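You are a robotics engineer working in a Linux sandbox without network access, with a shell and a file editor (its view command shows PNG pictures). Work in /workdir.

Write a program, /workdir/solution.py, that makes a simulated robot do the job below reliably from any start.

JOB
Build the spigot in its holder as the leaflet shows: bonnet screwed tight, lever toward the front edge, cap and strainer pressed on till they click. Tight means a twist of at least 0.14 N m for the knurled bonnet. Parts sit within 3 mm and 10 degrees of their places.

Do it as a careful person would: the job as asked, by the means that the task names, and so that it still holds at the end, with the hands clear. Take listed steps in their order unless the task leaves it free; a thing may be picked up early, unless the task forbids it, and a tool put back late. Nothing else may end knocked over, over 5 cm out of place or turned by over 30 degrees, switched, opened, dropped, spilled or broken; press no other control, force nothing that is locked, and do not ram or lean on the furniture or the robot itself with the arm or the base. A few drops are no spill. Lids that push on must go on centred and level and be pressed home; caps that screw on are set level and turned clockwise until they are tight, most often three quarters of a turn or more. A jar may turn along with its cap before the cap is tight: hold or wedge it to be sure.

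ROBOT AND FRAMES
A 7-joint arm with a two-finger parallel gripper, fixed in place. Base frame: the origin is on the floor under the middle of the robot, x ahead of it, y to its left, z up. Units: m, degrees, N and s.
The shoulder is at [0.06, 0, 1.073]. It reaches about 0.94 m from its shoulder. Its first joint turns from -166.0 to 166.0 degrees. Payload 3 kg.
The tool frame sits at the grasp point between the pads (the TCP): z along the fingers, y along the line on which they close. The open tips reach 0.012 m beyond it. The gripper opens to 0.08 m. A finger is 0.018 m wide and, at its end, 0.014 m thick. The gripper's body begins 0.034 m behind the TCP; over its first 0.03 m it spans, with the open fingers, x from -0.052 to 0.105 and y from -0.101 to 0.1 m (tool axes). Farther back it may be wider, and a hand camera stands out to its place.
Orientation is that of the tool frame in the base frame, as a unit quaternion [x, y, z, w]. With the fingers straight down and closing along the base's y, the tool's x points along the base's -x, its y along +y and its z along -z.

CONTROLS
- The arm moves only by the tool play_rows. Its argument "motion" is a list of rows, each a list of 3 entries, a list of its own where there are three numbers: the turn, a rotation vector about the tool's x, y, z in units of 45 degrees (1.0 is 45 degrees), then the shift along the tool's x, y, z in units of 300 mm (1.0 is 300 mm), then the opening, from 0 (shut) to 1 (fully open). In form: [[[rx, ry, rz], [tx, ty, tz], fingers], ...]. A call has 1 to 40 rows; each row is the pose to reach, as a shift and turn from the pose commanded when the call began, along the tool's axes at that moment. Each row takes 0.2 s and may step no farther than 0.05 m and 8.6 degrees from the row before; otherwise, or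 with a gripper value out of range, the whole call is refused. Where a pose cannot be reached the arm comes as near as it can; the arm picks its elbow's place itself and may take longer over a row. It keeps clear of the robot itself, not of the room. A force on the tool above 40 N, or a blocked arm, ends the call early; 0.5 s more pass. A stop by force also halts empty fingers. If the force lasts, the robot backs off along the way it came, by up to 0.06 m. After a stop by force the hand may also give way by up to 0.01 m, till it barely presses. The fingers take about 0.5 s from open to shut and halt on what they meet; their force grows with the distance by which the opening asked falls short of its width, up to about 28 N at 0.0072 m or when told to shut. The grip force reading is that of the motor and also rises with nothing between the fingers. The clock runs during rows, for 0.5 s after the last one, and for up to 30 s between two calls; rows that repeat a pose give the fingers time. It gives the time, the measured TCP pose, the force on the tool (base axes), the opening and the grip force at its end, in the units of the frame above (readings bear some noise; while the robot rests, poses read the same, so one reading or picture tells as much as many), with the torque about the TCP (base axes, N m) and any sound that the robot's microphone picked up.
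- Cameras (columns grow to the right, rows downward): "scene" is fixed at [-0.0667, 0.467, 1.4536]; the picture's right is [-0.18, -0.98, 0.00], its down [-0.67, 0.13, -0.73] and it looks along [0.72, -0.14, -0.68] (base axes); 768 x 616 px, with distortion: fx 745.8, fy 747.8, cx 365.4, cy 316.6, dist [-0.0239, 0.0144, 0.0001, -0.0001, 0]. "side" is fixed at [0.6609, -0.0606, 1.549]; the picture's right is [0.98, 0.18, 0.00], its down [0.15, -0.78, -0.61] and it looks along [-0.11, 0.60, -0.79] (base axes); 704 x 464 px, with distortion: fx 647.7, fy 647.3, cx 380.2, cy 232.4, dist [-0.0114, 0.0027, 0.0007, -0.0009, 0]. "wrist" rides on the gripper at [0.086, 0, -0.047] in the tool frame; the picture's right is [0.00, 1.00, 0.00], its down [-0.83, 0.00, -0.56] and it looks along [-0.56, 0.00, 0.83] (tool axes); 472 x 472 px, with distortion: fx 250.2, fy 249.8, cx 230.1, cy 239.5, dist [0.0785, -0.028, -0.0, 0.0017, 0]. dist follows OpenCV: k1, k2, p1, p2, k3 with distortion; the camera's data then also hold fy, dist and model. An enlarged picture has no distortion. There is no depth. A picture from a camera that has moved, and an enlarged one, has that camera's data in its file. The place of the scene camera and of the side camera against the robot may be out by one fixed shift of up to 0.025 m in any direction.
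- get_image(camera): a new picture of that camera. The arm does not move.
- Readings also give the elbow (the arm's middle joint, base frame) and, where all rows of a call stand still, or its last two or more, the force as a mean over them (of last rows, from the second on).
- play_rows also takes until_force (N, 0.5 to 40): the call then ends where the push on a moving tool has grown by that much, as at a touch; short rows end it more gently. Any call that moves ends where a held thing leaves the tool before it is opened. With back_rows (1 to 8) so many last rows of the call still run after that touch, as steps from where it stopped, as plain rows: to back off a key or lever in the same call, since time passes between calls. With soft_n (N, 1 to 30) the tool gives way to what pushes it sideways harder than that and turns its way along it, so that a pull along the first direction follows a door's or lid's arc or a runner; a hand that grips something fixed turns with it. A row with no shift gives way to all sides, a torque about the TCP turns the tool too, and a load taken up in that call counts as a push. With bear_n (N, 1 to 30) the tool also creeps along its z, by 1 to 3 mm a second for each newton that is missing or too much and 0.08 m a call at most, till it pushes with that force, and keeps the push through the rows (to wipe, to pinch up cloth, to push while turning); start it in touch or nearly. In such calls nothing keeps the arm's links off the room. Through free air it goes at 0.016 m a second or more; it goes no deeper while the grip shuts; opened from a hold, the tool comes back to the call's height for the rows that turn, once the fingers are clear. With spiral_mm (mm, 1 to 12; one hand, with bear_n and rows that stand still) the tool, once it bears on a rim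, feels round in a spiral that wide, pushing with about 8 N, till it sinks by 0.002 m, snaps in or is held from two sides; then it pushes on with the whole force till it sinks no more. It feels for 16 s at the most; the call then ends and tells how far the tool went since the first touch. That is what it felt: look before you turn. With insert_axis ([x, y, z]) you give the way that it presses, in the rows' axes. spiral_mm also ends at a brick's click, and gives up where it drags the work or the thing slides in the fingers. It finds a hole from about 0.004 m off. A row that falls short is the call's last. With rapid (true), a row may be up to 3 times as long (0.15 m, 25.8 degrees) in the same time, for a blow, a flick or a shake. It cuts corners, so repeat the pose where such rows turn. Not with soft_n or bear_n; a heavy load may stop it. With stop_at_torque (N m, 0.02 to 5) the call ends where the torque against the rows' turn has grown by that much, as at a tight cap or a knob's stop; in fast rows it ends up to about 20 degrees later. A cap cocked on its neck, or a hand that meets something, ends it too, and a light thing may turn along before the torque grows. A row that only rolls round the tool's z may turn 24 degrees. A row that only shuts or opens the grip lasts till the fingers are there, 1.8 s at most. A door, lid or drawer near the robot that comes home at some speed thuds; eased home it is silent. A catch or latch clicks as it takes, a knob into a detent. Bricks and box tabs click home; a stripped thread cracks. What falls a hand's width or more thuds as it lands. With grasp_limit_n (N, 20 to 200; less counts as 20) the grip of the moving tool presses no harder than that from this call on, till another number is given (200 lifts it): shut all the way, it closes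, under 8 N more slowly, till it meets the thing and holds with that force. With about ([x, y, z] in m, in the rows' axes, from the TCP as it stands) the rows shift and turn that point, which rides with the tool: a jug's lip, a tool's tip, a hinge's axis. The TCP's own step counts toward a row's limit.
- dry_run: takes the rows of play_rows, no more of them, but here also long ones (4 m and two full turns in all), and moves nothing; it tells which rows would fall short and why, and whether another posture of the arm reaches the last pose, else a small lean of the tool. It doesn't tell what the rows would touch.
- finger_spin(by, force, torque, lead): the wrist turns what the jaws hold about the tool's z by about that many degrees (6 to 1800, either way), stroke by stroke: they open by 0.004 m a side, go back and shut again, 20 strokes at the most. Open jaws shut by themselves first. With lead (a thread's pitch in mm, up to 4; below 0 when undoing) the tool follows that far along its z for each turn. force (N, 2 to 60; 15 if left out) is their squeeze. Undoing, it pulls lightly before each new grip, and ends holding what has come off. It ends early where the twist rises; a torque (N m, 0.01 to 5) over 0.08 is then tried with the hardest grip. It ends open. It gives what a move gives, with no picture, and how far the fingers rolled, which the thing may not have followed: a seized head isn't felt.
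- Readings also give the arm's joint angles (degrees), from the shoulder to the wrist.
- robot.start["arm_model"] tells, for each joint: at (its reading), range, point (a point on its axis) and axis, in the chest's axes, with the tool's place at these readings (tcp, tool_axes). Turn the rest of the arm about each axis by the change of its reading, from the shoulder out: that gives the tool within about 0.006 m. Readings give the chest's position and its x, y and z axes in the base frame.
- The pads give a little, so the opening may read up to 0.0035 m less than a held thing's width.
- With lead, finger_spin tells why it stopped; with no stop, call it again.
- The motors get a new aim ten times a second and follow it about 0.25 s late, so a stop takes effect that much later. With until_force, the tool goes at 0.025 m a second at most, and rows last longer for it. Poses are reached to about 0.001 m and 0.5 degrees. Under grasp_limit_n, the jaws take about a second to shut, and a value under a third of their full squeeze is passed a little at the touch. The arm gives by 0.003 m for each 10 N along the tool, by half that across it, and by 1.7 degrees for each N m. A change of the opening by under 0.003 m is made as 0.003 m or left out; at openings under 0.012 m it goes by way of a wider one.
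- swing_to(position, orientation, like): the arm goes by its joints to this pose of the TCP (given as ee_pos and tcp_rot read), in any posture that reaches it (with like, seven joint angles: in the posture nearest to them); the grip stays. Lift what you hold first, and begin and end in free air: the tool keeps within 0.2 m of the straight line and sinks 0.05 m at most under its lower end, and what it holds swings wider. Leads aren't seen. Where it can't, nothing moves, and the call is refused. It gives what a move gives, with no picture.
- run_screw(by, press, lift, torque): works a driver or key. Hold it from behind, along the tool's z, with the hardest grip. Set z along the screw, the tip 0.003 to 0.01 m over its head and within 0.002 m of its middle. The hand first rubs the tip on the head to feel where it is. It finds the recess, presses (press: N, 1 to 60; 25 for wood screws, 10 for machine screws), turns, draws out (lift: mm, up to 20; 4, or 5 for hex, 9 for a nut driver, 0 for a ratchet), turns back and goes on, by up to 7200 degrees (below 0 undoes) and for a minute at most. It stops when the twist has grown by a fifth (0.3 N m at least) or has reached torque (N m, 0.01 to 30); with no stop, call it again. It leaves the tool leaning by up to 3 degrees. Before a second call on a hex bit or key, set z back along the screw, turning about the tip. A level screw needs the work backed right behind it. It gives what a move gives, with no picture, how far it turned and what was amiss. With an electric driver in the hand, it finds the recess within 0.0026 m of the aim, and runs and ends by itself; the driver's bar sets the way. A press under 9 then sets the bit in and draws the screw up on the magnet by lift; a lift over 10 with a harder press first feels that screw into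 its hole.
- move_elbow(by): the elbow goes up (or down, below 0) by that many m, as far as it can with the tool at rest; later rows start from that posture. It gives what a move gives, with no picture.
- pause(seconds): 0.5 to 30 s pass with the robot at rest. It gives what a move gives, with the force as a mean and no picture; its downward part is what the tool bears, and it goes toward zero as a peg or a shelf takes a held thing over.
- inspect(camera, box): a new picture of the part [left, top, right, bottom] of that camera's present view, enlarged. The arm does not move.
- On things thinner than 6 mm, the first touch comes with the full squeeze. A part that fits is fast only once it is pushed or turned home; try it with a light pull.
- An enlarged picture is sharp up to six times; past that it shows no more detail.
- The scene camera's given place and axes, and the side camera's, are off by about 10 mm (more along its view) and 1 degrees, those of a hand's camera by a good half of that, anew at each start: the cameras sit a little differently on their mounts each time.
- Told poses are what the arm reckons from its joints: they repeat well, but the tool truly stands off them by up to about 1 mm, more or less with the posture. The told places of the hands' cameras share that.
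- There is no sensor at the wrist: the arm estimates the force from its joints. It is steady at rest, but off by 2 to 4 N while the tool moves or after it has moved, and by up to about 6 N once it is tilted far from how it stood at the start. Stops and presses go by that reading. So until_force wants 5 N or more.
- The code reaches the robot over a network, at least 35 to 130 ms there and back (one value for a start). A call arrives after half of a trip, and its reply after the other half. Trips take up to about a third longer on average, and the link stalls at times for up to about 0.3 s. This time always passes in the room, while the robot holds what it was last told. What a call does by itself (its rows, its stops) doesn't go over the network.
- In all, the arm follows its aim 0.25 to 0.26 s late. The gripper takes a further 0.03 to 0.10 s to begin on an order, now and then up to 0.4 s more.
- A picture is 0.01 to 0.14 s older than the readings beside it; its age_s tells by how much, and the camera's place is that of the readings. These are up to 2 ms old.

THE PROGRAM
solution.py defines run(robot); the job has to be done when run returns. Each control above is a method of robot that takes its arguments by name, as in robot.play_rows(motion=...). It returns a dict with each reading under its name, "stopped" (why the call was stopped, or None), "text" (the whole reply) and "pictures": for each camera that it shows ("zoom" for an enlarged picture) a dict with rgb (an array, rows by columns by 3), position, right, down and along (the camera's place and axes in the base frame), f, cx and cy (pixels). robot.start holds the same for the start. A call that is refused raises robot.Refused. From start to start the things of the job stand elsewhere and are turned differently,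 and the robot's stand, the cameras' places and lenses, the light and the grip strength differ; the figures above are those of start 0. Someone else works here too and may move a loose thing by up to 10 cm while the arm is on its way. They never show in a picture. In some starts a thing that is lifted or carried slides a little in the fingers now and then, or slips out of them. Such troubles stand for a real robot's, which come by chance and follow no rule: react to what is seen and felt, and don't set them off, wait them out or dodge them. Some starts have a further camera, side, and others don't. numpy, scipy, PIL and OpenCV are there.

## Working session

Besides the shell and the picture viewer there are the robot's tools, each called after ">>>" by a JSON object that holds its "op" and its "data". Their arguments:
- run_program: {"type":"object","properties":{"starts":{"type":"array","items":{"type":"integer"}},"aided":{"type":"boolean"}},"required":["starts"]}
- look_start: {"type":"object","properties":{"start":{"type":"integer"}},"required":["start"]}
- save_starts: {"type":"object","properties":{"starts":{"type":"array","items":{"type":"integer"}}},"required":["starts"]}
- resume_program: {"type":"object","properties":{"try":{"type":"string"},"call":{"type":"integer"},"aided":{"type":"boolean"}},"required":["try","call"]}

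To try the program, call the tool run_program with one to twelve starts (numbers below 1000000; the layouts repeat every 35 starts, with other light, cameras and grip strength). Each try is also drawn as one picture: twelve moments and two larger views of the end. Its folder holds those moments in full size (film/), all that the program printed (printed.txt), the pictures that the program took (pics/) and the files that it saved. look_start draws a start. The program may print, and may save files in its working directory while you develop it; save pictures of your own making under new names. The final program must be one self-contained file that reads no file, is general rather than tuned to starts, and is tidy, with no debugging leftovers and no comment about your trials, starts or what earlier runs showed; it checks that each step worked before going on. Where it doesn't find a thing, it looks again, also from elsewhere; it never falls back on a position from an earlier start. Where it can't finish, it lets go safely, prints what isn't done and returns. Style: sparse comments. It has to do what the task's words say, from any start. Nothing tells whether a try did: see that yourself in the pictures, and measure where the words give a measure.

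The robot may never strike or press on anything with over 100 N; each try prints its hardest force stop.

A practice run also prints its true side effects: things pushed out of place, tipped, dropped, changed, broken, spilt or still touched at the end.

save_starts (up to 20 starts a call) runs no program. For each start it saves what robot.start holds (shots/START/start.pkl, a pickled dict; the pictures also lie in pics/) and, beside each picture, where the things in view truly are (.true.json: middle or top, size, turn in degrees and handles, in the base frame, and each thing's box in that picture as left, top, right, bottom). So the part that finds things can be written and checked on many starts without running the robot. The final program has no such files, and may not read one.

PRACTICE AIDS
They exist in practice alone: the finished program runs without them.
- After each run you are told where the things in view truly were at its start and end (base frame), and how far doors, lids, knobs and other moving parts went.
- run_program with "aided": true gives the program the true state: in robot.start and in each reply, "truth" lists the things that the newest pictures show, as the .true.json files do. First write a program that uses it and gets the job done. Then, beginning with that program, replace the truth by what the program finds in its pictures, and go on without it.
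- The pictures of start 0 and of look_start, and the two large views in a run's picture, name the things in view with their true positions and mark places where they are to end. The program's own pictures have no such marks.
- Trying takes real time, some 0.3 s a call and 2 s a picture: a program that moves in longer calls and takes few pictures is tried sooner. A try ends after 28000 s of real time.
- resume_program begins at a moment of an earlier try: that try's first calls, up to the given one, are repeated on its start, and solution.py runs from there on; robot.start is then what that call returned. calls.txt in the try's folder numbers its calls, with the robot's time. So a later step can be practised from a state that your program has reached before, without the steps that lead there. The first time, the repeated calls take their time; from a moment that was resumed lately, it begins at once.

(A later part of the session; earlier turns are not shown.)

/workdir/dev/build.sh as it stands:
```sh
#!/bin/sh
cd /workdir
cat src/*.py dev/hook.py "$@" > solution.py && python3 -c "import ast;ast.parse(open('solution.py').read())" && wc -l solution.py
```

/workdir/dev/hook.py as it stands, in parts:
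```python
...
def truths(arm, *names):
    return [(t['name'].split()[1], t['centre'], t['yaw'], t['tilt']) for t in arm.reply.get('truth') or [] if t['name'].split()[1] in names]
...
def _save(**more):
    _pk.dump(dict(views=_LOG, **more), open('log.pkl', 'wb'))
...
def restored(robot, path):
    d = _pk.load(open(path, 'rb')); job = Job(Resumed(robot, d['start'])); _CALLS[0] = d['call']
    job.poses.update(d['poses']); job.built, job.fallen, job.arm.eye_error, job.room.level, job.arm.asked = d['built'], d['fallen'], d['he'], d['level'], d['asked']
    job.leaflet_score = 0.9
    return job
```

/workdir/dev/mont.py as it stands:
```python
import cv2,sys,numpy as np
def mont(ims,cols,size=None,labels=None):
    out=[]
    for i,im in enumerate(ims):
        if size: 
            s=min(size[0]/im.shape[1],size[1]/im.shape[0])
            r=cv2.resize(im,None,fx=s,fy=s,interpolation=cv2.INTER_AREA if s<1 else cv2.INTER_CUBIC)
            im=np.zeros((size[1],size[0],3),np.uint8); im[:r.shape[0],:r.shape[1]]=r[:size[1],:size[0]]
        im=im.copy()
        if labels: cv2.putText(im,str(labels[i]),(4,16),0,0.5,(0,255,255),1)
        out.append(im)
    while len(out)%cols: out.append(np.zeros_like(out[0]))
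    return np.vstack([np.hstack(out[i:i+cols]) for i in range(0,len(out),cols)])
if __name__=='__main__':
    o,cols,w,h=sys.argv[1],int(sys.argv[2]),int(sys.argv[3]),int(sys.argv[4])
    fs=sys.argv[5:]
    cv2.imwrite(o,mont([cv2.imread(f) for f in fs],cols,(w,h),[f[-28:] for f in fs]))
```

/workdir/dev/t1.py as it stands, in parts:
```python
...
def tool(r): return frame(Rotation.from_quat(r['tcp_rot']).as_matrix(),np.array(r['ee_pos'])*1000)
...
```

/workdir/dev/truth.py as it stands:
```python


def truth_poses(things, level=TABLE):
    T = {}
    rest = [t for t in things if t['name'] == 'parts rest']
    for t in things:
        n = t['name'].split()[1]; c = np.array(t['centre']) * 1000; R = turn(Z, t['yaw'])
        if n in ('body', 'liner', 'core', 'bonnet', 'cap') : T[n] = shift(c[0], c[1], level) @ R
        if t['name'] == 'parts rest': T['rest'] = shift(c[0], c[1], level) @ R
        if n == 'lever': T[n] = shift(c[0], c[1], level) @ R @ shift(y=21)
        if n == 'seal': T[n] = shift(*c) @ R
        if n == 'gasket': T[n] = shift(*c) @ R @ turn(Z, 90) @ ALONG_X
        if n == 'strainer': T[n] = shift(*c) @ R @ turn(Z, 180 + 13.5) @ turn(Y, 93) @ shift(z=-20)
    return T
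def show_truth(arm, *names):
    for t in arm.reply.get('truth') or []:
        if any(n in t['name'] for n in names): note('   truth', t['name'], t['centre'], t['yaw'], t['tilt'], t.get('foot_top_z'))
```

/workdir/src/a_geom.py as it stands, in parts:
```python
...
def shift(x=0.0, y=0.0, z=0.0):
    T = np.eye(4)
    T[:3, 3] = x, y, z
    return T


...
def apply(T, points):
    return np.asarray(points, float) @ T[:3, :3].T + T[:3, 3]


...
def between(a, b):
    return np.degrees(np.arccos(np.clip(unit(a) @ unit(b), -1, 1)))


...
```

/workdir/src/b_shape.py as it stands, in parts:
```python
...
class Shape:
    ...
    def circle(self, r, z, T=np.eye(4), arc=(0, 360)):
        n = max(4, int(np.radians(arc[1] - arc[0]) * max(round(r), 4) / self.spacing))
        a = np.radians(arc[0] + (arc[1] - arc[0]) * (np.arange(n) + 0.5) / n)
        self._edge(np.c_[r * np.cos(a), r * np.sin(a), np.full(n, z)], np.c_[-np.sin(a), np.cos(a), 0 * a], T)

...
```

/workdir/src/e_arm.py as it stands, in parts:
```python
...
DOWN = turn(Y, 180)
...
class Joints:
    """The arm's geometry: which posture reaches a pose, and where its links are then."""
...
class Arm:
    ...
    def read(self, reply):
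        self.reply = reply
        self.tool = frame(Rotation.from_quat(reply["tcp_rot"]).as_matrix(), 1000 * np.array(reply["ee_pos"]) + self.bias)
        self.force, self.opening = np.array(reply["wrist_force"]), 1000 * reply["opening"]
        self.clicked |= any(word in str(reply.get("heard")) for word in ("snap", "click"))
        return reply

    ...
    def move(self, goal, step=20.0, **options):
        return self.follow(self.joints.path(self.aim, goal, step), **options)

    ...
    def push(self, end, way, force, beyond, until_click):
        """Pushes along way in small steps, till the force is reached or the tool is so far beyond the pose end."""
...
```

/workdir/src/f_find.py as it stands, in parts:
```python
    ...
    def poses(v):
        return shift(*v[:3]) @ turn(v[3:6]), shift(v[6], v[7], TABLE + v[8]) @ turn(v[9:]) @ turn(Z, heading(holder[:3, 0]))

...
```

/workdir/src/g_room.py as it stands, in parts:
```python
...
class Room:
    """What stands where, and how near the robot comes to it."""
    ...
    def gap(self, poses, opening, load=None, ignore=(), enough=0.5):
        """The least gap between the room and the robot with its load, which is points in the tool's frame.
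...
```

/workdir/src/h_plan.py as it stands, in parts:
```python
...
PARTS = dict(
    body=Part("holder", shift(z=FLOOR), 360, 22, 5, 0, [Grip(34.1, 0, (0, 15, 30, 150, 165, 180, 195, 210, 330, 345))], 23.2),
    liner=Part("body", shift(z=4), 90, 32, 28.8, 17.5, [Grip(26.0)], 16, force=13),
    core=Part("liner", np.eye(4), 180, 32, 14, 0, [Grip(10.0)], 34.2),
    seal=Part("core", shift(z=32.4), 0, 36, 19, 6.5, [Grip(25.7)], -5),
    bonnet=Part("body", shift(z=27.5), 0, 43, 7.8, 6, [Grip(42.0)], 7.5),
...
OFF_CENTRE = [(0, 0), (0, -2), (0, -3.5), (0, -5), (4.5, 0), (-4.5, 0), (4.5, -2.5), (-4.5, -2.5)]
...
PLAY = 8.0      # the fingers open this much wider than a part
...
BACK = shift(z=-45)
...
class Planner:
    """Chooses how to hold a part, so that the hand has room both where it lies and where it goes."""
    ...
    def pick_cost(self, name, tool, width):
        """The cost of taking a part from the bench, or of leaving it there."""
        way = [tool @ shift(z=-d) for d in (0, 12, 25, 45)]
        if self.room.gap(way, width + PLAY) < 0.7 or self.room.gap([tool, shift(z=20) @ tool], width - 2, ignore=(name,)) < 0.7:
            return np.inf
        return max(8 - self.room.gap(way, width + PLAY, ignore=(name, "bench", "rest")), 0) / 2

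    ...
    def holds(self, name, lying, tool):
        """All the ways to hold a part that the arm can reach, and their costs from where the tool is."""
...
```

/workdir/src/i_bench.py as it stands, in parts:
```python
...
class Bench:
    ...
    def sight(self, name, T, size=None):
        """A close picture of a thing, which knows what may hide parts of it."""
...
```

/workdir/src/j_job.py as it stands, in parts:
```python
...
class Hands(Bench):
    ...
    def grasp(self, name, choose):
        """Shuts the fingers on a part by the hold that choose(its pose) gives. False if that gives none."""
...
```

```bash
cd /workdir && cat dev/sum.sh dev/n.sh dev/sv.py dev/t7.py dev/devlib.py; ls runs | tail -8; ls runs/035_start0; dev/sum.sh 035 | cut -c1-220 | head -120
```

```text
#!/bin/bash
for d in /workdir/runs/$1_start*; do echo "== $(basename $d)"; grep -E "AGAIN|FAILED|hemmed|END|heard|body off|lever yaw|set down|no route|passed its limit|blocked" $d/notes.txt | cut -c1-${W:-110}; done
#!/bin/bash
# usage: n.sh run from to  -- compact notes between two patterns
sed -n "/${2:-.}/,/${3:-^NEVER}/p" /workdir/runs/$1/notes.txt | grep -v "again holder" | sed 's/stopped: stopped in row \([0-9]*\): the force.*as far along as the tool got/STOP row \1/; s/; chest.*//' | cut -c1-${W:-165}
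# usage: sv.py cols size run sel [run sel ...]
import sys,pickle,cv2,numpy as np,glob
sys.path.insert(0,'/workdir/dev')
from mont import mont
ims=[];lab=[]; cols,sz=int(sys.argv[1]),int(sys.argv[2]); args=sys.argv[3:]
for run,sel in zip(args[::2],args[1::2]):
    L=pickle.load(open(f'/workdir/runs/{run}/log.pkl','rb'))['views']; idx=[]
    for t in sel.split(','):
        if ':' in t: a,b=t.split(':'); idx+=list(range(len(L)))[slice(int(a) if a else None,int(b) if b else None)]
        elif t: idx.append(int(t)%len(L))
    for i in idx:
        im=cv2.imdecode(L[i]['png'],1)[:,:,::-1].copy()
        for at,ok in L[i].get('marks',[]):
            for a,o in zip(at,ok): cv2.circle(im,tuple(int(round(x*8)) for x in a),10,(0,255,0) if o else (255,0,255),-1,cv2.LINE_AA,3)
        ims.append(im); lab.append(f'{run.split("start")[-1]} #{i}')
cv2.imwrite('/workdir/v/m1.png',mont(ims,cols,(sz,sz),lab))
exec(open('dev/lib.py').read()); exec(open('dev/truth.py').read())
import json
def note(*a): pass
def layout(s):
    things={}
    for f in glob.glob(f'shots/{s}/pics/*.true.json'):
        for t in json.load(open(f))['things']: things[t['name']+(str(t['yaw']) if 'bottle' in t['name'] else '')]=t
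    d=pickle.load(open(f'shots/{s}/start.pkl','rb')); room=Room(Joints(d)); room.poses.update(truth_poses(list(things.values())))
    bs=[t for t in things.values() if 'bottle' in t['name']]
    KN={0:(593.6,473.3,-45),1:(435,556.6,0),4:(771.8,85.4,-45),5:(535.3,503.3,0),7:(384.6,555.4,0),8:(535.7,505,0)}
    if s in KN: H=shift(*KN[s][:2],740)@turn(Z,KN[s][2])
    elif bs:
        yaw=-45 if any(round(t['yaw']) in(-70,-45,-20) for t in bs) else 0; b=bs[0]
        H=shift(b['centre'][0]*1000,b['centre'][1]*1000,740)@turn(Z,yaw)@shift(312,5-85*round((b['yaw']-yaw)/25))
    else:
        pic=d['pictures']['scene']; v=View(pic,told_pose(pic)); rest=room.poses.get('rest',room.poses.get('liner'))
        sp=min(holder_spots(v,room.joints.shoulder),key=lambda p:np.linalg.norm(p-rest[:3,3]))
        H=search(SHAPES['holder'],[shift(*sp)@turn(Z,a) for a in (0,-45)],[v],(30,30,0),2,(10,10,0,0,0,0))[0]
    room.poses['holder']=H
    for k in(-1,0,1): room.poses[f'bottle {k}']=H@shift(-312,-5+85*k)
    if 'spigot leaflet' in things: L=things['spigot leaflet']; room.poses['leaflet']=shift(L['centre'][0]*1000,L['centre'][1]*1000,740)@turn(Z,L['yaw'])@shift(y=-96)
    if 'rest' in room.poses:
        for n,P in ON_REST.items(): room.poses[n]=room.poses['rest']@P[0]
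    return room
if __name__=='__main__':
  for s in map(int,sys.argv[1:]):
    room=layout(s)
    if room is None: print(s,'no bottles'); continue
    pl=Planner(room); out=[]; t=time.time()
    for n,p in PARTS.items():
        seat=room.poses[p.base]@p.seat
        if n in room.poses:
            r=pl.plan(n,room.poses[n],seat,DOWN)
            if r is None: out.append(f'{n} NONE')
            else:
                T=r[0]@r[1]; del room.poses[n]; g,drop=pl.deliver(n,seat,inv(r[1]),r.width); g=g@r[1]
                out.append(f'{n[:3]} {between(-Z,T[:3,2]):.0f}>{between(-Z,g[:3,2]):.0f}'+('' if r.width==p.grips[0].width else f'w{r.width:.0f}')+('' if drop==p.drop else f'd{drop:.0f}'))
        else: out.append(f'{n[:3]} ?')
        room.poses[n]=seat
        if n in PRESSES: e=pl.pressing(n,PRESSES[n][-1],seat,p.drop); out[-1]+=' pNONE' if e is None else f' p{between(-Z,e[:3,2]):.0f}'
    print(s,'|'.join(out),f'{time.time()-t:.0f}s',flush=True)
import numpy as np, time, pickle, os
from scipy.spatial.transform import Rotation as Rot
def pose(r): return np.array(r['ee_pos']), Rot.from_quat(r['tcp_rot']).as_matrix()
def down(yaw,tilt=0,roll=0):
    return (Rot.from_euler('z',yaw,degrees=True)*Rot.from_euler('x',roll,degrees=True)*Rot.from_euler('y',180+tilt,degrees=True)).as_matrix()
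CAM=np.array([0.086,0,-0.047]); LOOK=np.array([-0.5627,0,0.8267])
class A:
    def __init__(s,robot):
        s.robot=robot; s.r=robot.start; s.g=1.0; s.log=[]
        s.c=robot.start['pictures']['wrist']
        p,R=pose(s.r); C=np.array([s.c['right'],s.c['down'],s.c['along']]).T
        s.cR=R.T@C; s.cp=R.T@(s.c['position']-p)
    def move(s,p,R,g=None,**kw):
        if g is not None: s.g=g
        p0,R0=pose(s.r)
        d=R0.T@(np.array(p)-p0); w=Rot.from_matrix(R0.T@R).as_rotvec(degrees=True)
        n=int(max(1,np.ceil(np.linalg.norm(d)/0.04),np.ceil(np.linalg.norm(w)/8)))
        rows=[[list(w*k/n/45),list(d*k/n/0.3),s.g] for k in range(1,n+1)]
        rows+=rows[-1:]
        s.r=s.robot.play_rows(motion=rows,**kw)
        p1,R1=pose(s.r)
        if s.r['stopped'] or np.linalg.norm(p1-p)>0.003: print('move',p,'err mm',np.round((p1-p)*1000,2),s.r['stopped'])
        return s.r
    def shot(s,P,size,tag):
        p,R=pose(s.r); x=(R@s.cR).T@(np.array(P)-p-R@s.cp); c=s.c
        a,b=x[0]/x[2],x[1]/x[2]; r2=a*a+b*b; k=1+c['dist'][0]*r2+c['dist'][1]*r2*r2
        u,v=c['cx']+c['f']*a*k,c['cy']+c['fy']*b*k; h=max(39,c['f']*size/2/x[2]); h=min(h,235)
        u=np.clip(u,h,471-h); v=np.clip(v,h,471-h)
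        z=s.robot.inspect(camera='wrist',box=[int(u-h),int(v-h),int(u-h)+int(2*h),int(v-h)+int(2*h)])['pictures']['zoom']
        s.log.append(dict(tag=tag,pic=z,r={k:v for k,v in s.r.items() if k!='pictures'}))
    def fixed(s,cam,P,size,tag):
        c=s.robot.start['pictures'][cam]; d=np.array(P)-c['position']
        zz=d@c['along']; u=c['cx']+c['f']*d@c['right']/zz; v=c['cy']+c['f']*d@c['down']/zz; h=c['f']*size/2/zz
        H,W=c['rgb'].shape[:2]; hv=h*H/W
        u=np.clip(u,h,W-1-h); v=np.clip(v,hv,H-1-hv)
        z=s.robot.inspect(camera=cam,box=[int(u-h),int(v-hv),int(u+h),int(v+hv)])['pictures']['zoom']
        s.log.append(dict(tag=tag,pic=z,r={k:v for k,v in s.r.items() if k!='pictures'}))
    def save(s): pickle.dump(dict(log=s.log,start=s.robot.start),open('log.pkl','wb'))
034_start0
034_start1
034_start2
034_start4
035_start0
035_start1
035_start2
035_start4
calls.txt
film
film.png
log.pkl
notes.txt
pics
printed.txt
solution.py
state_body.pkl
state_bonnet.pkl
state_cap.pkl
state_core.pkl
state_lever.pkl
state_liner.pkl
state_prepare.pkl
state_seal.pkl
== 035_start0
c31 hemmed in strainer
c33 AGAIN the body is not where it was
c260 lever yaw -1.02 core -0.18 []
c296    heard snap in play_rows
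c336 AGAIN the gasket is not on its base
c345 AGAIN the gasket is not where it was
c351 AGAIN the gasket is not where it was
c357 AGAIN the gasket is not where it was
c363 AGAIN the gasket is not where it was
c369 AGAIN the gasket is not where it was
c375 AGAIN the gasket is not where it was
c381 AGAIN the gasket is not where it was
c381 FAILED Traceback (most recent call last):
c382 END cpu 142 real 638
== 035_start1
c40 hemmed in strainer
c152    stopped: stopped in row 2: the force on the tool passed its limit at 40 N (the readings are from after
c298 lever yaw -9.44 core -9.51 []
c312 lever yaw 0.13 core 0.48 []
c346    heard snap in play_rows
c392 FAILED Traceback (most recent call last):
c393 END cpu 97 real 582
== 035_start2
c38 hemmed in strainer
c262 lever yaw 89.18 core 87.61 []
c277 lever yaw 0.35 core 0.49 []
c313    heard snap in play_rows
c371 AGAIN the gasket is not on its base
c385 AGAIN the gasket is not where it was
c396 FAILED Traceback (most recent call last):
c397 END cpu 125 real 643
== 035_start4
c32 hemmed in seal
c42 seal set down at [-20.0 -145.0 2.3 | z 0.003 -0.001 1.000 yaw 110.0]
c49 hemmed in strainer
c59 strainer set down at [-120.0 -45.0 11.5 | z -0.255 -0.967 -0.000 yaw 164.5]
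c60 AGAIN the strainer has left the fingers
c73 strainer set down at [-120.0 -45.0 11.5 | z -0.267 -0.964 0.000 yaw 164.5]
c165    stopped: stopped in row 2: the force on the tool passed its limit at 40 N (the readings are from after
c247 FAILED Traceback (most recent call last):
c248 END cpu 58 real 325
```

```bash
cd /workdir && cat dev/lib.py dev/truth.py && cat > dev/t19.py <<'E'
exec(open('dev/lib.py').read())
def note(*a): pass
for run in sys.argv[1:]:
    d=pickle.load(open(f'runs/{run}/state_prepare.pkl','rb'))
    room=Room(Joints(d['start'])); room.poses.update(d['poses']); room.level=d['level']
    H=room.poses['holder']
    print(run, {k:(inv(H)@v)[:3,3].round(1).tolist() for k,v in room.poses.items()})
    for n,p in PARTS.items():
        seat=room.poses[p.base]@p.seat
        if n=='strainer': break
        room.poses[n]=seat
    pl=Planner(room); T=room.poses['strainer']
    print((inv(room.poses['rest'])@T).round(2))
    hs=list(pl.holds('strainer',T,DOWN)); print(len(hs))
    ok=[(h,pl.pick_cost('strainer',h.lying@h.grasp@shift(x,0,z),h.width),(x,z)) for h,c in hs for x,z in OFF_CENTRE]
    print('pickable',[(round(between(-Z,(h.lying@h.grasp)[:3,2])),o) for h,c,o in ok if c<np.inf][:40])
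    h=min(hs,key=lambda a:a[1])[0]; tool=h.lying@h.grasp
    print(h.grasp.round(1))
    for x,z in OFF_CENTRE:
        t=tool@shift(x,0,z)
        print(x,z,[round(room.gap([t],h.width+PLAY,ignore=[k for k in room.poses if k!=o]+['bench']*(o!='bench'),enough=-99),2) for o in ('rest','strainer','bench')],round(room.gap([t],h.width-2,ignore=('strainer',),enough=-99),2))
E
OMP_NUM_THREADS=1 python3 dev/t19.py 035_start0 035_start1
```

```text
import glob,os,pickle,sys,time
for _f in sorted(glob.glob('/workdir/src/*.py')): exec(compile(open(_f).read(),_f,'exec'))
from mont import mont
def told(c): return frame(np.array([c['right'],c['down'],c['along']]).T,np.array(c['position'])*1000)
def overlay(view,items,zoom=1):
    im=cv2.resize(view.rgb[:,:,::-1],None,fx=zoom,fy=zoom,interpolation=cv2.INTER_CUBIC).copy()
    for shape,T in items:
        p,t=visible(shape,T,view)
        if not len(p): continue
        px=max(0.2*view.scale(apply(T,shape.middle)),1.2)
        g=gaps(view,T,p,t,px)[1]
        for a,gg in zip(view.project(apply(T,p)),g):
            cv2.circle(im,tuple(int(round(((x+.5)*zoom-.5)*8)) for x in a),9,(0,255,0) if np.isfinite(gg) else (255,0,255),-1,cv2.LINE_AA,3)
    return im
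def logged(run, i):
    d=pickle.load(open(f'/workdir/runs/{run}/log.pkl','rb'))['views'][i]
    v=View(dict(rgb=cv2.imdecode(d['png'],1),f=d['f'],cx=d['centre'][0],cy=d['centre'][1]),d['pose']); v.tool=d['tool']; v.opening=d['opening']; v.truth=d['truth']
    return v
def edge_image(view,zoom=2):
    im=cv2.resize(view.rgb[:,:,::-1],None,fx=zoom,fy=zoom,interpolation=cv2.INTER_CUBIC).copy()
    for a in view.edge_at: cv2.circle(im,tuple(int(round(((x+.5)*zoom-.5)*8)) for x in a),5,(0,0,255),-1,cv2.LINE_AA,3)
    return im


def truth_poses(things, level=TABLE):
    T = {}
    rest = [t for t in things if t['name'] == 'parts rest']
    for t in things:
        n = t['name'].split()[1]; c = np.array(t['centre']) * 1000; R = turn(Z, t['yaw'])
        if n in ('body', 'liner', 'core', 'bonnet', 'cap') : T[n] = shift(c[0], c[1], level) @ R
        if t['name'] == 'parts rest': T['rest'] = shift(c[0], c[1], level) @ R
        if n == 'lever': T[n] = shift(c[0], c[1], level) @ R @ shift(y=21)
        if n == 'seal': T[n] = shift(*c) @ R
        if n == 'gasket': T[n] = shift(*c) @ R @ turn(Z, 90) @ ALONG_X
        if n == 'strainer': T[n] = shift(*c) @ R @ turn(Z, 180 + 13.5) @ turn(Y, 93) @ shift(z=-20)
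    return T
def show_truth(arm, *names):
    for t in arm.reply.get('truth') or []:
        if any(n in t['name'] for n in names): note('   truth', t['name'], t['centre'], t['yaw'], t['tilt'], t.get('foot_top_z'))
035_start0 {'holder': [-0.0, 0.0, 0.0], 'leaflet': [2.7, 188.3, -0.2], 'rest': [159.7, -28.6, -0.2], 'seal': [145.7, 25.7, 14.6], 'gasket': [159.4, -28.0, 20.7], 'liner': [83.6, 17.7, -1.0], 'core': [-43.9, -132.1, -1.4], 'cap': [7.0, -102.2, -0.4], 'lever': [38.9, -143.2, -0.2], 'bonnet': [-147.6, 48.9, -0.4], 'strainer': [-216.2, -76.9, 10.8], 'bottle [428. 750. 740.]': [-312.0, 80.5, -0.6], 'bottle [368. 690. 740.]': [-312.5, -4.4, -0.6], 'bottle [310. 632. 740.]': [-313.0, -86.4, -0.6], 'body': [-167.4, -45.4, -0.9]}
[[ 0.0000e+00 -9.9000e-01  1.7000e-01 -3.7618e+02]
 [ 1.0000e-02  1.7000e-01  9.9000e-01  4.6240e+01]
 [-1.0000e+00  0.0000e+00  1.0000e-02  1.1410e+01]
 [ 0.0000e+00  0.0000e+00  0.0000e+00  1.0000e+00]]
89
pickable []
[[ 0.   0.   1.  -3.3]
 [ 0.   1.   0.   0. ]
 [-1.   0.   0.  13. ]
 [ 0.   0.   0.   1. ]]
0 0 [30, np.float64(4.02), np.float64(2.36)] -26.5
0 -2 [30, np.float64(4.11), np.float64(4.36)] -26.49
0 -3.5 [30, np.float64(4.02), np.float64(5.86)] -26.47
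0 -5 [30, np.float64(4.07), np.float64(7.36)] -26.46
4.5 0 [30, np.float64(4.02), np.float64(2.32)] -29.1
-4.5 0 [30, np.float64(4.02), np.float64(2.4)] -29.24
4.5 -2.5 [30, np.float64(4.07), np.float64(4.82)] -29.11
-4.5 -2.5 [30, np.float64(4.07), np.float64(4.9)] -29.23
035_start1 {'holder': [0.0, 0.0, 0.0], 'leaflet': [-1.5, 215.5, -1.1], 'rest': [119.0, 49.7, -1.3], 'seal': [130.8, 106.8, 13.4], 'gasket': [120.1, 52.7, 19.6], 'cap': [69.6, -82.1, -1.0], 'liner': [-147.1, -103.6, -1.0], 'lever': [-33.5, -111.5, -0.7], 'bonnet': [-111.0, -30.4, -0.6], 'body': [217.2, -58.6, -1.1], 'bottle [122. 467. 740.]': [-312.7, -90.7, -0.1], 'bottle [122. 637. 740.]': [-313.2, 79.3, -0.3], 'bottle [122. 551. 740.]': [-313.0, -6.7, -0.2], 'core': [-145.8, 118.2, -1.6], 'strainer': [97.9, -0.1, 10.6]}
[[-1.000e-02  0.000e+00  1.000e+00 -1.081e+01]
 [ 0.000e+00  1.000e+00 -0.000e+00 -5.305e+01]
 [-1.000e+00  0.000e+00 -1.000e-02  1.174e+01]
 [ 0.000e+00  0.000e+00  0.000e+00  1.000e+00]]
78
pickable []
[[ 0.   0.   1.  -3.3]
 [ 0.   1.   0.   0. ]
 [-1.   0.   0.  13. ]
 [ 0.   0.   0.   1. ]]
0 0 [np.float64(-2.22), np.float64(4.02), np.float64(1.8)] -11.75
0 -2 [np.float64(-0.23), np.float64(4.11), np.float64(3.8)] -9.77
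0 -3.5 [np.float64(-0.24), np.float64(4.02), np.float64(5.3)] -8.58
0 -5 [np.float64(-0.24), np.float64(4.07), np.float64(6.8)] -8.27
4.5 0 [np.float64(-2.17), np.float64(4.02), np.float64(1.85)] -8.43
-4.5 0 [np.float64(-2.28), np.float64(4.02), np.float64(1.75)] -11.78
4.5 -2.5 [np.float64(-0.26), np.float64(4.07), np.float64(4.35)] -8.4
-4.5 -2.5 [np.float64(-0.23), np.float64(4.07), np.float64(4.25)] -9.33
```

```bash
cd /workdir && for s in 0 1 2 4; do echo == $s; sed -n '1,/DONE prepare/p' runs/035_start$s/notes.txt | grep -E "on rest|spot|rest " | cut -c1-150; done
```

```text
== 0
c10 rest [687.0 340.8 739.7 | z 0.000 0.000 1.000 yaw 149.7] 0.74
c11 seal on rest [-0.06 56.09 14.88 | -1.0 0.6 0.0] 0.85
c12 gasket on rest [-0.1 0.7 21.0 | z 1.000 -0.002 -0.004 yaw 180.0] 0.61
c13 strainer on rest [-26.2 -53.5 17.2 | z 1.000 -0.006 0.006 yaw -1.5] 0.39
c14 spot [85.0 25.0 -0.0 | z 0.000 0.000 1.000 yaw 45.8] liner 0.63 #9
c15 spot [-45.0 -135.0 0.1 | z 0.000 0.000 1.000 yaw 45.8] core 0.75 #10
c16 spot [10.0 -100.0 0.0 | z 0.000 0.000 1.000 yaw 45.8] cap 0.89 #11
c17 spot [-140.0 -5.0 0.0 | z 0.000 0.000 1.000 yaw 45.8] lever 0.32 #12
c18 spot [45.0 -140.0 0.1 | z 0.000 0.000 1.000 yaw 45.8] lever 0.87 #13
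c19 spot [-120.0 40.0 0.0 | z 0.000 0.000 1.000 yaw 45.8] bonnet 0.79 #14
c20 spot [-165.0 -25.0 0.0 | z 0.000 0.000 1.000 yaw 45.8] body 0.44 #15
c21 spot [-110.0 -5.0 0.0 | z 0.000 0.000 1.000 yaw 45.8] strainer 0.17 #16
c22 spot [-195.0 -40.0 0.1 | z 0.000 0.000 1.000 yaw 45.8] strainer 0.48 #17
c25 spot [-150.0 -30.0 0.0 | z 0.000 0.000 1.000 yaw 45.8] body 0.68 #19
== 1
c10 rest [554.0 609.6 739.7 | z 0.000 0.000 1.000 yaw 168.4] 0.88
c11 seal on rest [-0.01 56.18 14.75 | -0.7 -0.1 0.0] 0.82
c12 gasket on rest [0.1 0.7 21.0 | z 1.000 0.009 0.007 yaw 0.3] 0.61
c13 strainer on rest [-20.7 -56.1 18.2 | z 0.998 -0.010 -0.062 yaw 180.0] 0.37
c14 spot [69.99 -80.01 0.01 | -0.0 0.0 -0.0] cap 0.88 #9
c15 spot [-130.00 -100.01 0.09 | -0.0 0.0 -0.0] liner 0.77 #10
c16 spot [-30.01 -105.01 0.05 | -0.0 0.0 -0.0] lever 0.78 #11
c17 spot [-95.01 -30.01 0.05 | -0.0 0.0 -0.0] bonnet 0.76 #12
c18 spot [184.99 -100.01 -0.03 | -0.0 0.0 -0.0] strainer 0.33 #13
c19 spot [194.99 -65.01 -0.04 | -0.0 0.0 -0.0] body 0.85 #14
c20 spot [20.00 -225.01 0.09 | -0.0 0.0 -0.0] strainer 0.24 #15
c21 spot [-45.00 -215.01 0.10 | -0.0 0.0 -0.0] strainer 0.16 #16
c22 spot [-70.01 -35.01 0.04 | -0.0 0.0 -0.0] strainer 0.43 #17
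c25 rest [554.30 605.99 739.60 | 0.0 0.0 -11.7] 0.66
c26 seal on rest [0.12 58.30 14.76 | -0.5 1.0 0.0] 0.78
c27 gasket on rest [0.4 3.1 20.9 | z 1.000 -0.001 0.004 yaw 0.0] 0.78
c28 strainer on rest [20.1 -55.6 18.0 | z -0.998 0.024 -0.049 yaw 0.0] 0.24
c29 spot [-140.01 119.99 0.00 | -0.0 0.0 -0.0] core 0.71 #23
c30 spot [-275.01 94.99 0.06 | -0.0 0.0 -0.0] None 0 #24
c31 spot [-265.00 -100.01 0.14 | -0.0 0.0 -0.0] strainer 0.25 #25
c32 spot [-265.00 -20.01 0.10 | -0.0 0.0 -0.0] strainer 0.22 #26
c33 spot [-240.00 9.99 0.08 | -0.0 0.0 -0.0] strainer 0.17 #27
c34 spot [134.99 -10.01 -0.04 | -0.0 0.0 -0.0] strainer 0.71 #28
== 2
c10 rest [531.3 484.1 739.4 | z 0.000 0.000 1.000 yaw 142.7] 0.76
c11 seal on rest [-0.04 56.20 14.75 | -1.1 -0.5 0.0] 0.81
c12 gasket on rest [0.1 0.7 21.0 | z 1.000 0.007 0.004 yaw 0.2] 0.67
c13 strainer on rest [-20.7 -56.3 18.3 | z 0.997 0.001 -0.074 yaw -180.0] 0.36
c14 spot [-70.01 -105.00 0.05 | -0.0 0.0 0.1] liner 0.74 #9
c15 spot [54.99 -100.00 -0.02 | -0.0 0.0 0.1] core 0.57 #10
c16 spot [134.99 -90.00 -0.07 | -0.0 0.0 0.1] cap 0.87 #11
c17 spot [-0.01 115.00 -0.01 | -0.0 0.0 0.1] bonnet 0.74 #12
c18 spot [-135.01 -65.00 0.08 | -0.0 0.0 0.1] body 0.42 #13
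c19 spot [44.99 -155.00 -0.01 | -0.0 0.0 0.1] lever 0.86 #14
c20 spot [-160.01 -50.00 0.09 | -0.0 0.0 0.1] body 0.84 #15
c21 spot [-15.01 -225.00 0.03 | -0.0 0.0 0.1] strainer 0.36 #16
c22 spot [34.99 -210.00 -0.00 | -0.0 0.0 0.1] strainer 0.39 #17
c25 rest [533.2 485.4 739.4 | z 0.000 0.000 1.000 yaw -37.3] 0.76
c26 strainer on rest [20.7 -57.8 17.8 | z -0.999 -0.034 -0.039 yaw -0.3] 0.25
c27 spot [-345.01 210.00 0.18 | -0.0 0.0 0.1] strainer 0.20 #21
c28 spot [-320.01 195.00 0.16 | -0.0 0.0 0.1] strainer 0.26 #22
c29 spot [-305.01 220.00 0.15 | -0.0 0.0 0.1] strainer 0.24 #23
c30 spot [-370.01 195.00 0.19 | -0.0 0.0 0.1] strainer 0.29 #24
c31 spot [-340.01 -215.00 0.21 | -0.0 0.0 0.1] strainer 0.20 #25
c32 spot [134.99 -30.00 -0.07 | -0.0 0.0 0.1] strainer 0.62 #26
== 4
c10 rest [897.4 13.2 739.7 | z 0.000 0.000 1.000 yaw 126.3] 0.87
c11 seal on rest [-0.10 56.10 14.75 | -1.1 -0.1 0.0] 0.83
c12 gasket on rest [0.5 -3.8 21.0 | z 0.999 0.017 0.035 yaw 0.4] 0.55
c13 strainer on rest [-22.3 -56.3 18.5 | z 0.996 0.000 -0.086 yaw -180.0] 0.46
c14 spot [-165.0 0.0 0.1 | z 0.001 -0.000 1.000 yaw 45.1] liner 0.81 #9
c15 spot [-130.0 -100.0 0.0 | z 0.001 -0.000 1.000 yaw 45.1] body 0.85 #10
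c16 spot [90.0 -105.0 -0.1 | z 0.001 -0.000 1.000 yaw 45.1] lever 0.86 #11
c17 spot [-80.0 -210.0 -0.0 | z 0.001 -0.000 1.000 yaw 45.1] cap 0.20 #12
c18 spot [5.0 -230.0 -0.1 | z 0.001 -0.000 1.000 yaw 45.1] cap 0.13 #13
c19 spot [140.0 -165.0 -0.1 | z 0.001 -0.000 1.000 yaw 45.1] cap 0.88 #14
c20 spot [-45.0 -210.0 -0.1 | z 0.001 -0.000 1.000 yaw 45.1] core 0.15 #15
c21 spot [-25.0 -250.0 -0.1 | z 0.001 -0.000 1.000 yaw 45.1] bonnet 0.19 #16
c22 spot [-15.0 -210.0 -0.1 | z 0.001 -0.000 1.000 yaw 45.1] bonnet 0.16 #17
c25 spot [-215.0 120.0 0.2 | z 0.001 -0.000 1.000 yaw 45.1] core 0.68 #19
c26 spot [-140.0 45.0 0.1 | z 0.001 -0.000 1.000 yaw 45.1] bonnet 0.75 #20
c63 rest [895.6 12.7 739.6 | z 0.000 0.000 1.000 yaw -53.7] 0.78
c64 strainer on rest [-29.0 -56.4 18.1 | z 0.999 0.014 -0.048 yaw 180.0] 0.76
```

```bash
cd /workdir && python3 dev/sv.py 4 380 035_start0 8,17 035_start1 8,28 035_start2 8,26 035_start4 8 && grep -n "strainer" runs/035_start4/notes.txt | cut -c1-200 | head -20
```

```text
6:c13 strainer on rest [-22.3 -56.3 18.5 | z 0.996 0.000 -0.086 yaw -180.0] 0.46
29:c49 hemmed in strainer
30:c49 strainer plan lean 5 roll -126 G [-5.2 0.0 12.1 | z 0.985 -0.000 0.174 yaw 180.0] 23.00
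31:c52 strainer lies [841.9 -7.6 757.9 | z 0.591 -0.805 -0.063 yaw 126.4] 0.68 change [-0.26 -0.82 6.23 | 0.0 -1.3 -0.0] #28
32:c52 strainer plan lean 6 roll -126 G [-6.7 0.0 11.8 | z 0.985 -0.000 0.174 yaw 180.0] 23.00
33:c55 strainer lies [841.6 -7.5 758.0 | z 0.593 -0.804 -0.054 yaw 126.5] 0.69 change [-0.04 -0.16 -0.26 | -0.1 -0.5 -0.0] #29
35:c59 strainer set down at [-120.0 -45.0 11.5 | z -0.255 -0.967 -0.000 yaw 164.5]
37:c60 AGAIN the strainer has left the fingers
39:c64 strainer on rest [-29.0 -56.4 18.1 | z 0.999 0.014 -0.048 yaw 180.0] 0.76
40:c64 strainer plan lean 7 roll -126 G [-5.2 0.0 12.1 | z 0.985 -0.000 0.174 yaw 180.0] 23.00
41:c66 strainer lies [833.2 3.2 757.9 | z 0.598 -0.799 -0.066 yaw 126.4] 0.63 change [-0.19 0.45 -0.24 | 0.3 1.0 0.0] #34
42:c66 strainer plan lean 6 roll -126 G [-5.2 0.0 12.1 | z 0.985 -0.000 0.174 yaw 180.0] 23.00
43:c69 strainer lies [832.9 3.1 757.7 | z 0.598 -0.799 -0.060 yaw 126.8] 0.66 change [0.20 -0.26 -0.10 | 0.0 -0.3 -0.0] #35
45:c73 strainer set down at [-120.0 -45.0 11.5 | z -0.267 -0.964 0.000 yaw 164.5]
```

View /workdir/v/m1.png

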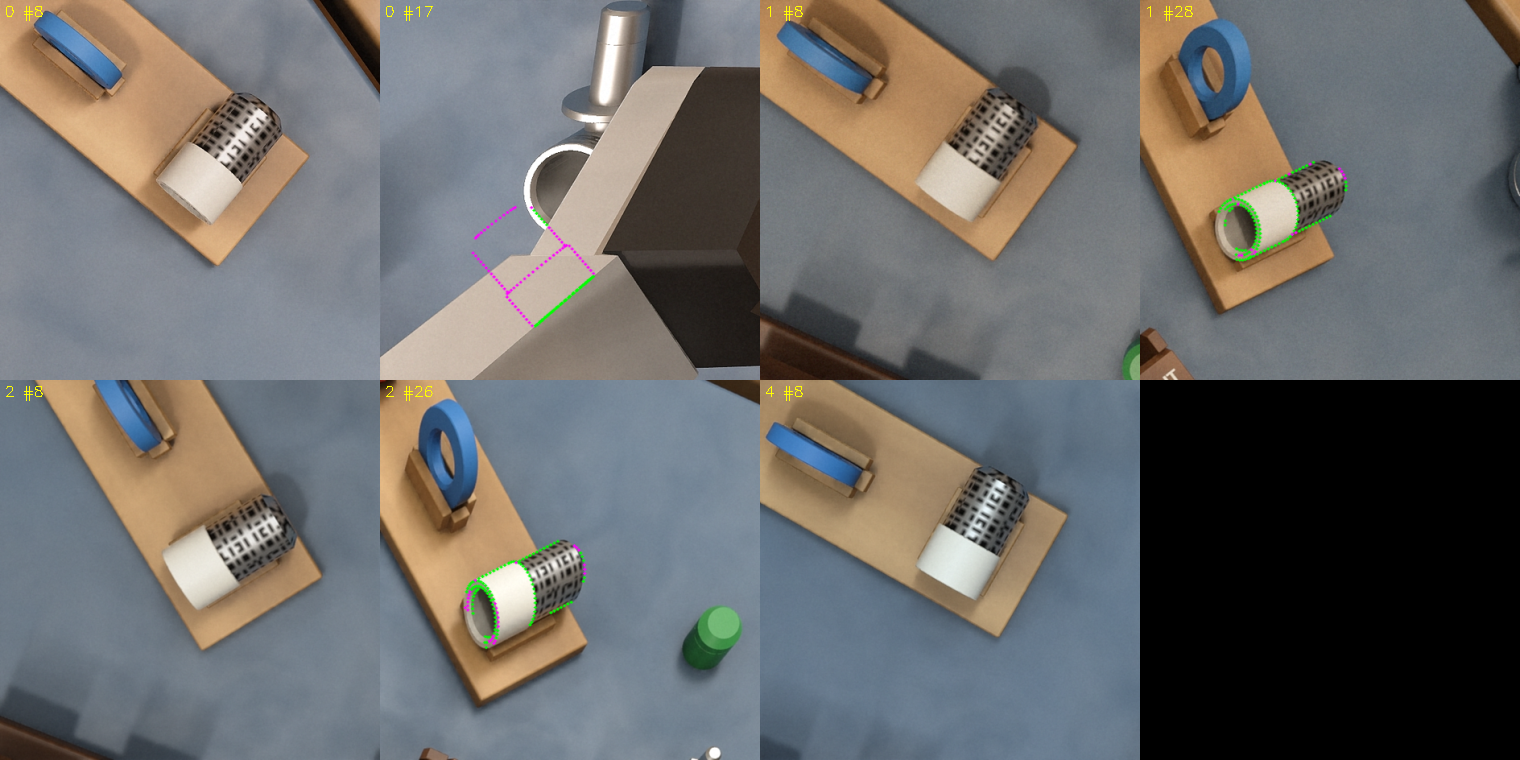

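```bash
cd /workdir && grep -n "restored" dev/*.py | head; dev/n.sh 035_start1 "DONE cap" "FAILED" | cut -c1-200 | head -70; python3 -c "
import pickle
for s in (0,1,2): print(pickle.load(open(f'/workdir/runs/035_start{s}/state_cap.pkl','rb'))['call'])"
```

```text
dev/hook.py:59:def restored(robot, path):
c351 DONE cap
c351 gasket plan lean 20 roll 67 G [-7.8 0.0 2.8 | z 0.940 -0.000 -0.342 yaw -0.0] 31.80
c353 gasket lies [555.6 609.7 762.0 | z -0.979 0.206 0.005 yaw 170.3] 0.68 change [-1.44 -0.72 -0.10 | 0.2 -0.5 0.0] #159
c353 gasket plan lean 20 roll 67 G [-6.4 0.0 2.3 | z 0.940 -0.000 -0.342 yaw -0.0] 31.80
c356 gasket lies [554.6 609.8 762.6 | z -0.976 0.219 0.008 yaw -178.6] 0.77 change [-0.65 0.06 1.00 | 0.7 -0.2 0.1] #160
c360 in hand [-1.3 0.2 7.2 | z 0.937 -0.005 -0.349 yaw 179.5] 0.78 change [-0.7, 0.2, 0.5] [-0.2, 0.1, -0.9] open 31.30 0.80 #161
c360 gasket deliver lean 20 roll -132 drop 19.0
c363 in hand [-1.2 0.1 7.2 | z 0.938 0.005 -0.347 yaw 179.9] 0.68 change [0.1, -0.1, -0.1] [0.1, -0.1, 0.6] open 31.30 1.20 #162
c365    again body [0.20 0.05 -0.00 | -0.0 0.0 -0.2] 0.16 #164
c367 in hand [-1.2 0.1 7.1 | z 0.937 0.011 -0.348 yaw -179.9] 0.71 change [0.1, -0.0, -0.0] [0.1, 0.1, 0.4] open 31.30 1.60 #165
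c370 in hand [2.3 0.1 6.1 | z 0.943 0.006 -0.332 yaw 179.9] 0.47 change [3.5, 0.0, -1.0] [-0.0, -1.0, -0.3] open 31.90 3.70 #166
c370 gasket inserted [-0.20 -0.62 21.78 | 0.4 -1.0 0.1] [3.5, -0.7, 0.0] False
c374    again body [-0.25 0.14 -0.00 | -0.0 0.0 -0.5] 0.57 #168
c375 gasket on base [-0.4 0.4 23.7 | z -0.077 0.009 0.997 yaw -179.9] 0.82 #169
c375 gasket press lean 20 roll 48
c379    again body [-0.18 0.42 -0.00 | 0.0 0.0 -0.2] 0.66 #171
c381    push -27.9 lag 0.4 [-0.6, -0.3, 0.2] [25.8, 1.1, 0.2] False
c382    push -25.8 lag 0.2 [1.4, -1.2, 1.7] [23.1, 0.9, -0.1] False
c383    push -23.1 lag 0.4 [0.1, 0.2, 1.3] [20.8, 0.3, -0.3] False
c384    push -20.8 lag 1.0 [2.0, 0.0, -0.9] [18.9, 0.6, -0.1] False
c385    push -18.9 lag 3.1 [5.4, 0.2, -1.9] [18.5, 0.2, -0.1] False
c386    push -18.5 lag 4.8 [8.5, 0.4, -4.0] [17.7, 0.4, -0.3] False
c387    push -17.7 lag 6.4 [11.7, -0.2, -3.3] [16.8, 0.7, -0.5] False
c391    again body [-0.11 0.37 -0.00 | -0.0 0.0 0.1] 0.72 #173
c392 gasket on base [-0.0 0.0 0.1 | z -0.005 -0.003 1.000 yaw -179.9] 0.49 #174
c392 DONE gasket
c392 FAILED Traceback (most recent call last):
301
351
318
```

```bash
cd /workdir && cat > dev/run_g1.py <<'E'


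def run(robot):
    job = restored(robot, '/workdir/runs/035_start1/state_cap.pkl'); arm = job.arm
    arm.asked = 20
    seat = job.seat('gasket'); way = -seat[:3, 2]
    job.sight('gasket', seat @ shift(z=10), 90)
    start = arm.tool
    end = shift(*25.8 * way) @ start
    for force in (10, 15, 20, 26, 32):
        arm.push(end, way, force - (arm.force @ -way if force > 10 else 0), 4, False)
        job.sight('gasket', seat @ shift(z=10), 90)
        note('after', force, arm.force, [(n, (inv(job.poses['body']) @ shift(*1000*np.array(c)))[:3,3].round(1).tolist(), y, t) for n, c, y, t in truths(arm, 'gasket', 'body')])
    arm.move(start, 8)
    arm.move(start @ BACK, 8)
    job.sight('gasket', seat @ shift(z=10), 90)
    for _ in job.circle(apply(seat, (0, 0, 0)), 6):
        job.sight('gasket', seat @ shift(z=10), 90)
    note('end', [(n, (inv(job.poses['body']) @ shift(*1000*np.array(c)))[:3,3].round(1).tolist(), y, t) for n, c, y, t in truths(arm, 'gasket', 'body')])
    _save(he=job.arm.eye_error, poses=job.poses, start=robot.start)
E
dev/build.sh dev/run_g1.py; sed -n '379,383p' runs/035_start1/calls.txt | cut -c1-150
```

```text
1837 solution.py
379 524.5 s inspect
380 527.2 s play_rows
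381 528.2 s play_rows
382 529.1 s play_rows
383 530.2 s play_rows
```

>>> {"op": "resume_program", "data": {"try": "035_start1", "call": 381, "aided": true}}

```text
start 1: the program ran to its end; ended at 586 s after 50 calls; force stops 1, the hardest at 40 N; side effects: none; picture: runs/036_start1/film.png
truly, at the start (base frame, m): spigot body middle [0.653, 0.496, 0.758], turned -120.0 degrees; valve liner middle [0.29, 0.452, 0.755], turned 67.0 degrees; valve core middle [0.29, 0.674, 0.773], turned 54.0 degrees; stem seal middle [0.566, 0.662, 0.755], turned -12.0 degrees; spigot lever middle [0.382, 0.438, 0.746], turned -75.0 degrees; shank gasket middle [0.555, 0.608, 0.762], turned -102.0 degrees; knurled bonnet middle [0.326, 0.524, 0.75], turned -165.0 degrees; stem cap middle [0.506, 0.473, 0.748], turned 111.0 degrees; mesh strainer middle [0.548, 0.551, 0.757], turned 155.0 degrees
truly, at the end (base frame, m): spigot body middle [0.434, 0.555, 0.792], turned 2.0 degrees; valve liner middle [0.434, 0.555, 0.793], turned 2.0 degrees; valve core middle [0.434, 0.555, 0.811], turned 1.0 degrees; stem seal middle [0.434, 0.555, 0.811], turned -130.0 degrees; spigot lever middle [0.434, 0.534, 0.828], turned 1.0 degrees; shank gasket middle [0.472, 0.556, 0.792], turned -178.0 degrees; knurled bonnet middle [0.434, 0.555, 0.812], turned -127.0 degrees; stem cap middle [0.434, 0.555, 0.843], turned 102.0 degrees; mesh strainer middle [0.548, 0.552, 0.757], turned 157.0 degrees; parts rest middle [0.555, 0.608, 0.748], turned -12.0 degrees; spigot leaflet middle [0.434, 0.869, 0.873], turned 8.0 degrees; gift bottle middle [0.123, 0.55, 0.812], turned 0.0 degrees; gift bottle middle [0.123, 0.635, 0.812], turned 25.0 degrees; gift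 bottle middle [0.123, 0.465, 0.812], turned -25.0 degrees
```

```bash
cd /workdir && cut -c1-220 runs/036_start1/notes.txt; python3 dev/sv.py 4 380 036_start1 :
```

```text
c353    push -25.8 lag -0.2 [2.3, -0.3, 0.7] [23.1, -0.1, -0.3] False
c354    push -23.1 lag 0.1 [1.5, -0.1, 0.9] [20.9, 0.4, -0.3] False
c355    push -20.9 lag 0.6 [2.6, 0.7, -0.9] [18.9, -0.2, 0.4] False
c356    push -18.9 lag 2.7 [5.9, 0.9, -1.2] [18.5, 0.0, -0.2] False
c357    push -18.5 lag 4.9 [9.0, 0.6, -2.2] [18.2, 0.3, 0.3] False
c358    push -18.2 lag 5.6 [14.7, -0.3, -3.6] [16.4, 0.3, -0.7] False
c359 after 10 [14.8, 1.2, -3.2] [('body', [-0.7, -0.7, 16.5], 0.0, 0), ('gasket', [47.2, -2.0, 16.3], 169.0, 78)]
c360    push -16.4 lag 1.7 [-7.5, 0.2, 3.8] [15.6, -0.2, 1.3] False
c361    push -15.6 lag 3.9 [-3.7, -0.1, 3.8] [15.3, -0.0, 1.3] False
c362    push -15.3 lag 5.8 [-0.5, 0.1, 3.4] [14.7, 0.5, 0.4] False
c363    push -14.7 lag 7.7 [3.0, -2.0, 4.0] [14.1, 0.4, 0.3] False
c364 after 15 [17.8, -0.8, 0.8] [('body', [-0.7, -0.7, 16.5], 0.0, 0), ('gasket', [45.2, -2.0, 16.3], 180.0, 78)]
c365    push -14.3 lag 2.7 [-8.0, 0.8, -0.4] [14.5, -0.6, 0.9] False
c366    push -14.4 lag 4.9 [-3.9, 1.4, -0.6] [14.2, -0.3, 0.7] False
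c367    push -14.2 lag 7.1 [-1.6, 2.7, -0.2] [13.9, 0.0, 0.2] False
c368    push -13.9 lag 9.1 [1.1, 1.3, -0.1] [13.4, 0.1, 0.2] False
c369    push -13.4 lag 11.1 [4.6, 1.3, -0.7] [12.9, 0.3, 0.3] False
c370 after 20 [22.4, 0.5, 0.1] [('body', [-0.7, -0.7, 16.5], 0.0, 0), ('gasket', [44.2, -1.9, 16.4], 180.0, 78)]
c371    push -12.9 lag 2.6 [-13.9, 1.6, -1.1] [12.9, -0.6, 0.4] False
c372    push -12.9 lag 4.9 [-11.6, 1.2, -1.1] [12.7, -0.3, 0.2] False
c373    push -12.7 lag 6.7 [-7.2, 0.5, -1.3] [12.0, 0.3, 0.3] False
c374    push -12.1 lag 8.8 [-4.5, -0.4, -0.1] [11.6, 0.4, 0.2] False
c375    push -11.7 lag 10.8 [-0.8, -0.2, -0.7] [11.1, 0.3, 0.1] False
c376    push -11.2 lag 12.8 [2.7, -0.2, -1.9] [10.6, 0.1, 0.1] False
c377    push -10.6 lag 14.8 [5.8, -0.4, -1.4] [10.1, 0.1, 0.2] False
c378 after 26 [28.2, 0.1, -1.3] [('body', [-0.7, -0.7, 16.5], 0.0, 0), ('gasket', [41.2, -1.9, 16.4], 180.0, 78)]
c379    push -10.2 lag 2.7 [-21.1, 1.6, 2.2] [10.4, -0.6, 0.7] False
c380    push -10.3 lag 4.9 [-16.4, 3.1, 1.0] [10.1, -0.1, 0.3] False
c381    push -10.0 lag 6.8 [-12.6, 1.8, 0.4] [9.5, 0.1, 0.1] False
c382    push -9.4 lag 8.9 [-9.7, 0.9, 1.2] [9.1, 0.2, 0.0] False
c383    push -9.1 lag 11.0 [-6.2, 0.8, 0.2] [8.7, 0.1, 0.1] False
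c384    push -8.7 lag 12.8 [-3.4, 0.2, 0.9] [8.0, 0.2, 0.2] False
c385    push -8.0 lag 14.8 [0.1, 0.2, 0.0] [7.5, 0.1, 0.5] False
c386    push -7.5 lag 16.8 [4.0, 0.7, -0.4] [7.0, 0.0, 0.5] False
c387 after 32 [32.2, 0.8, -1.7] [('body', [-0.7, -0.7, 16.5], 0.0, 0), ('gasket', [38.2, -1.8, 16.4], 180.0, 78)]
c401 end [('body', [0.3, -0.7, 16.5], 2.0, 0), ('gasket', [38.3, -0.8, 16.4], -178.0, 78)]
```

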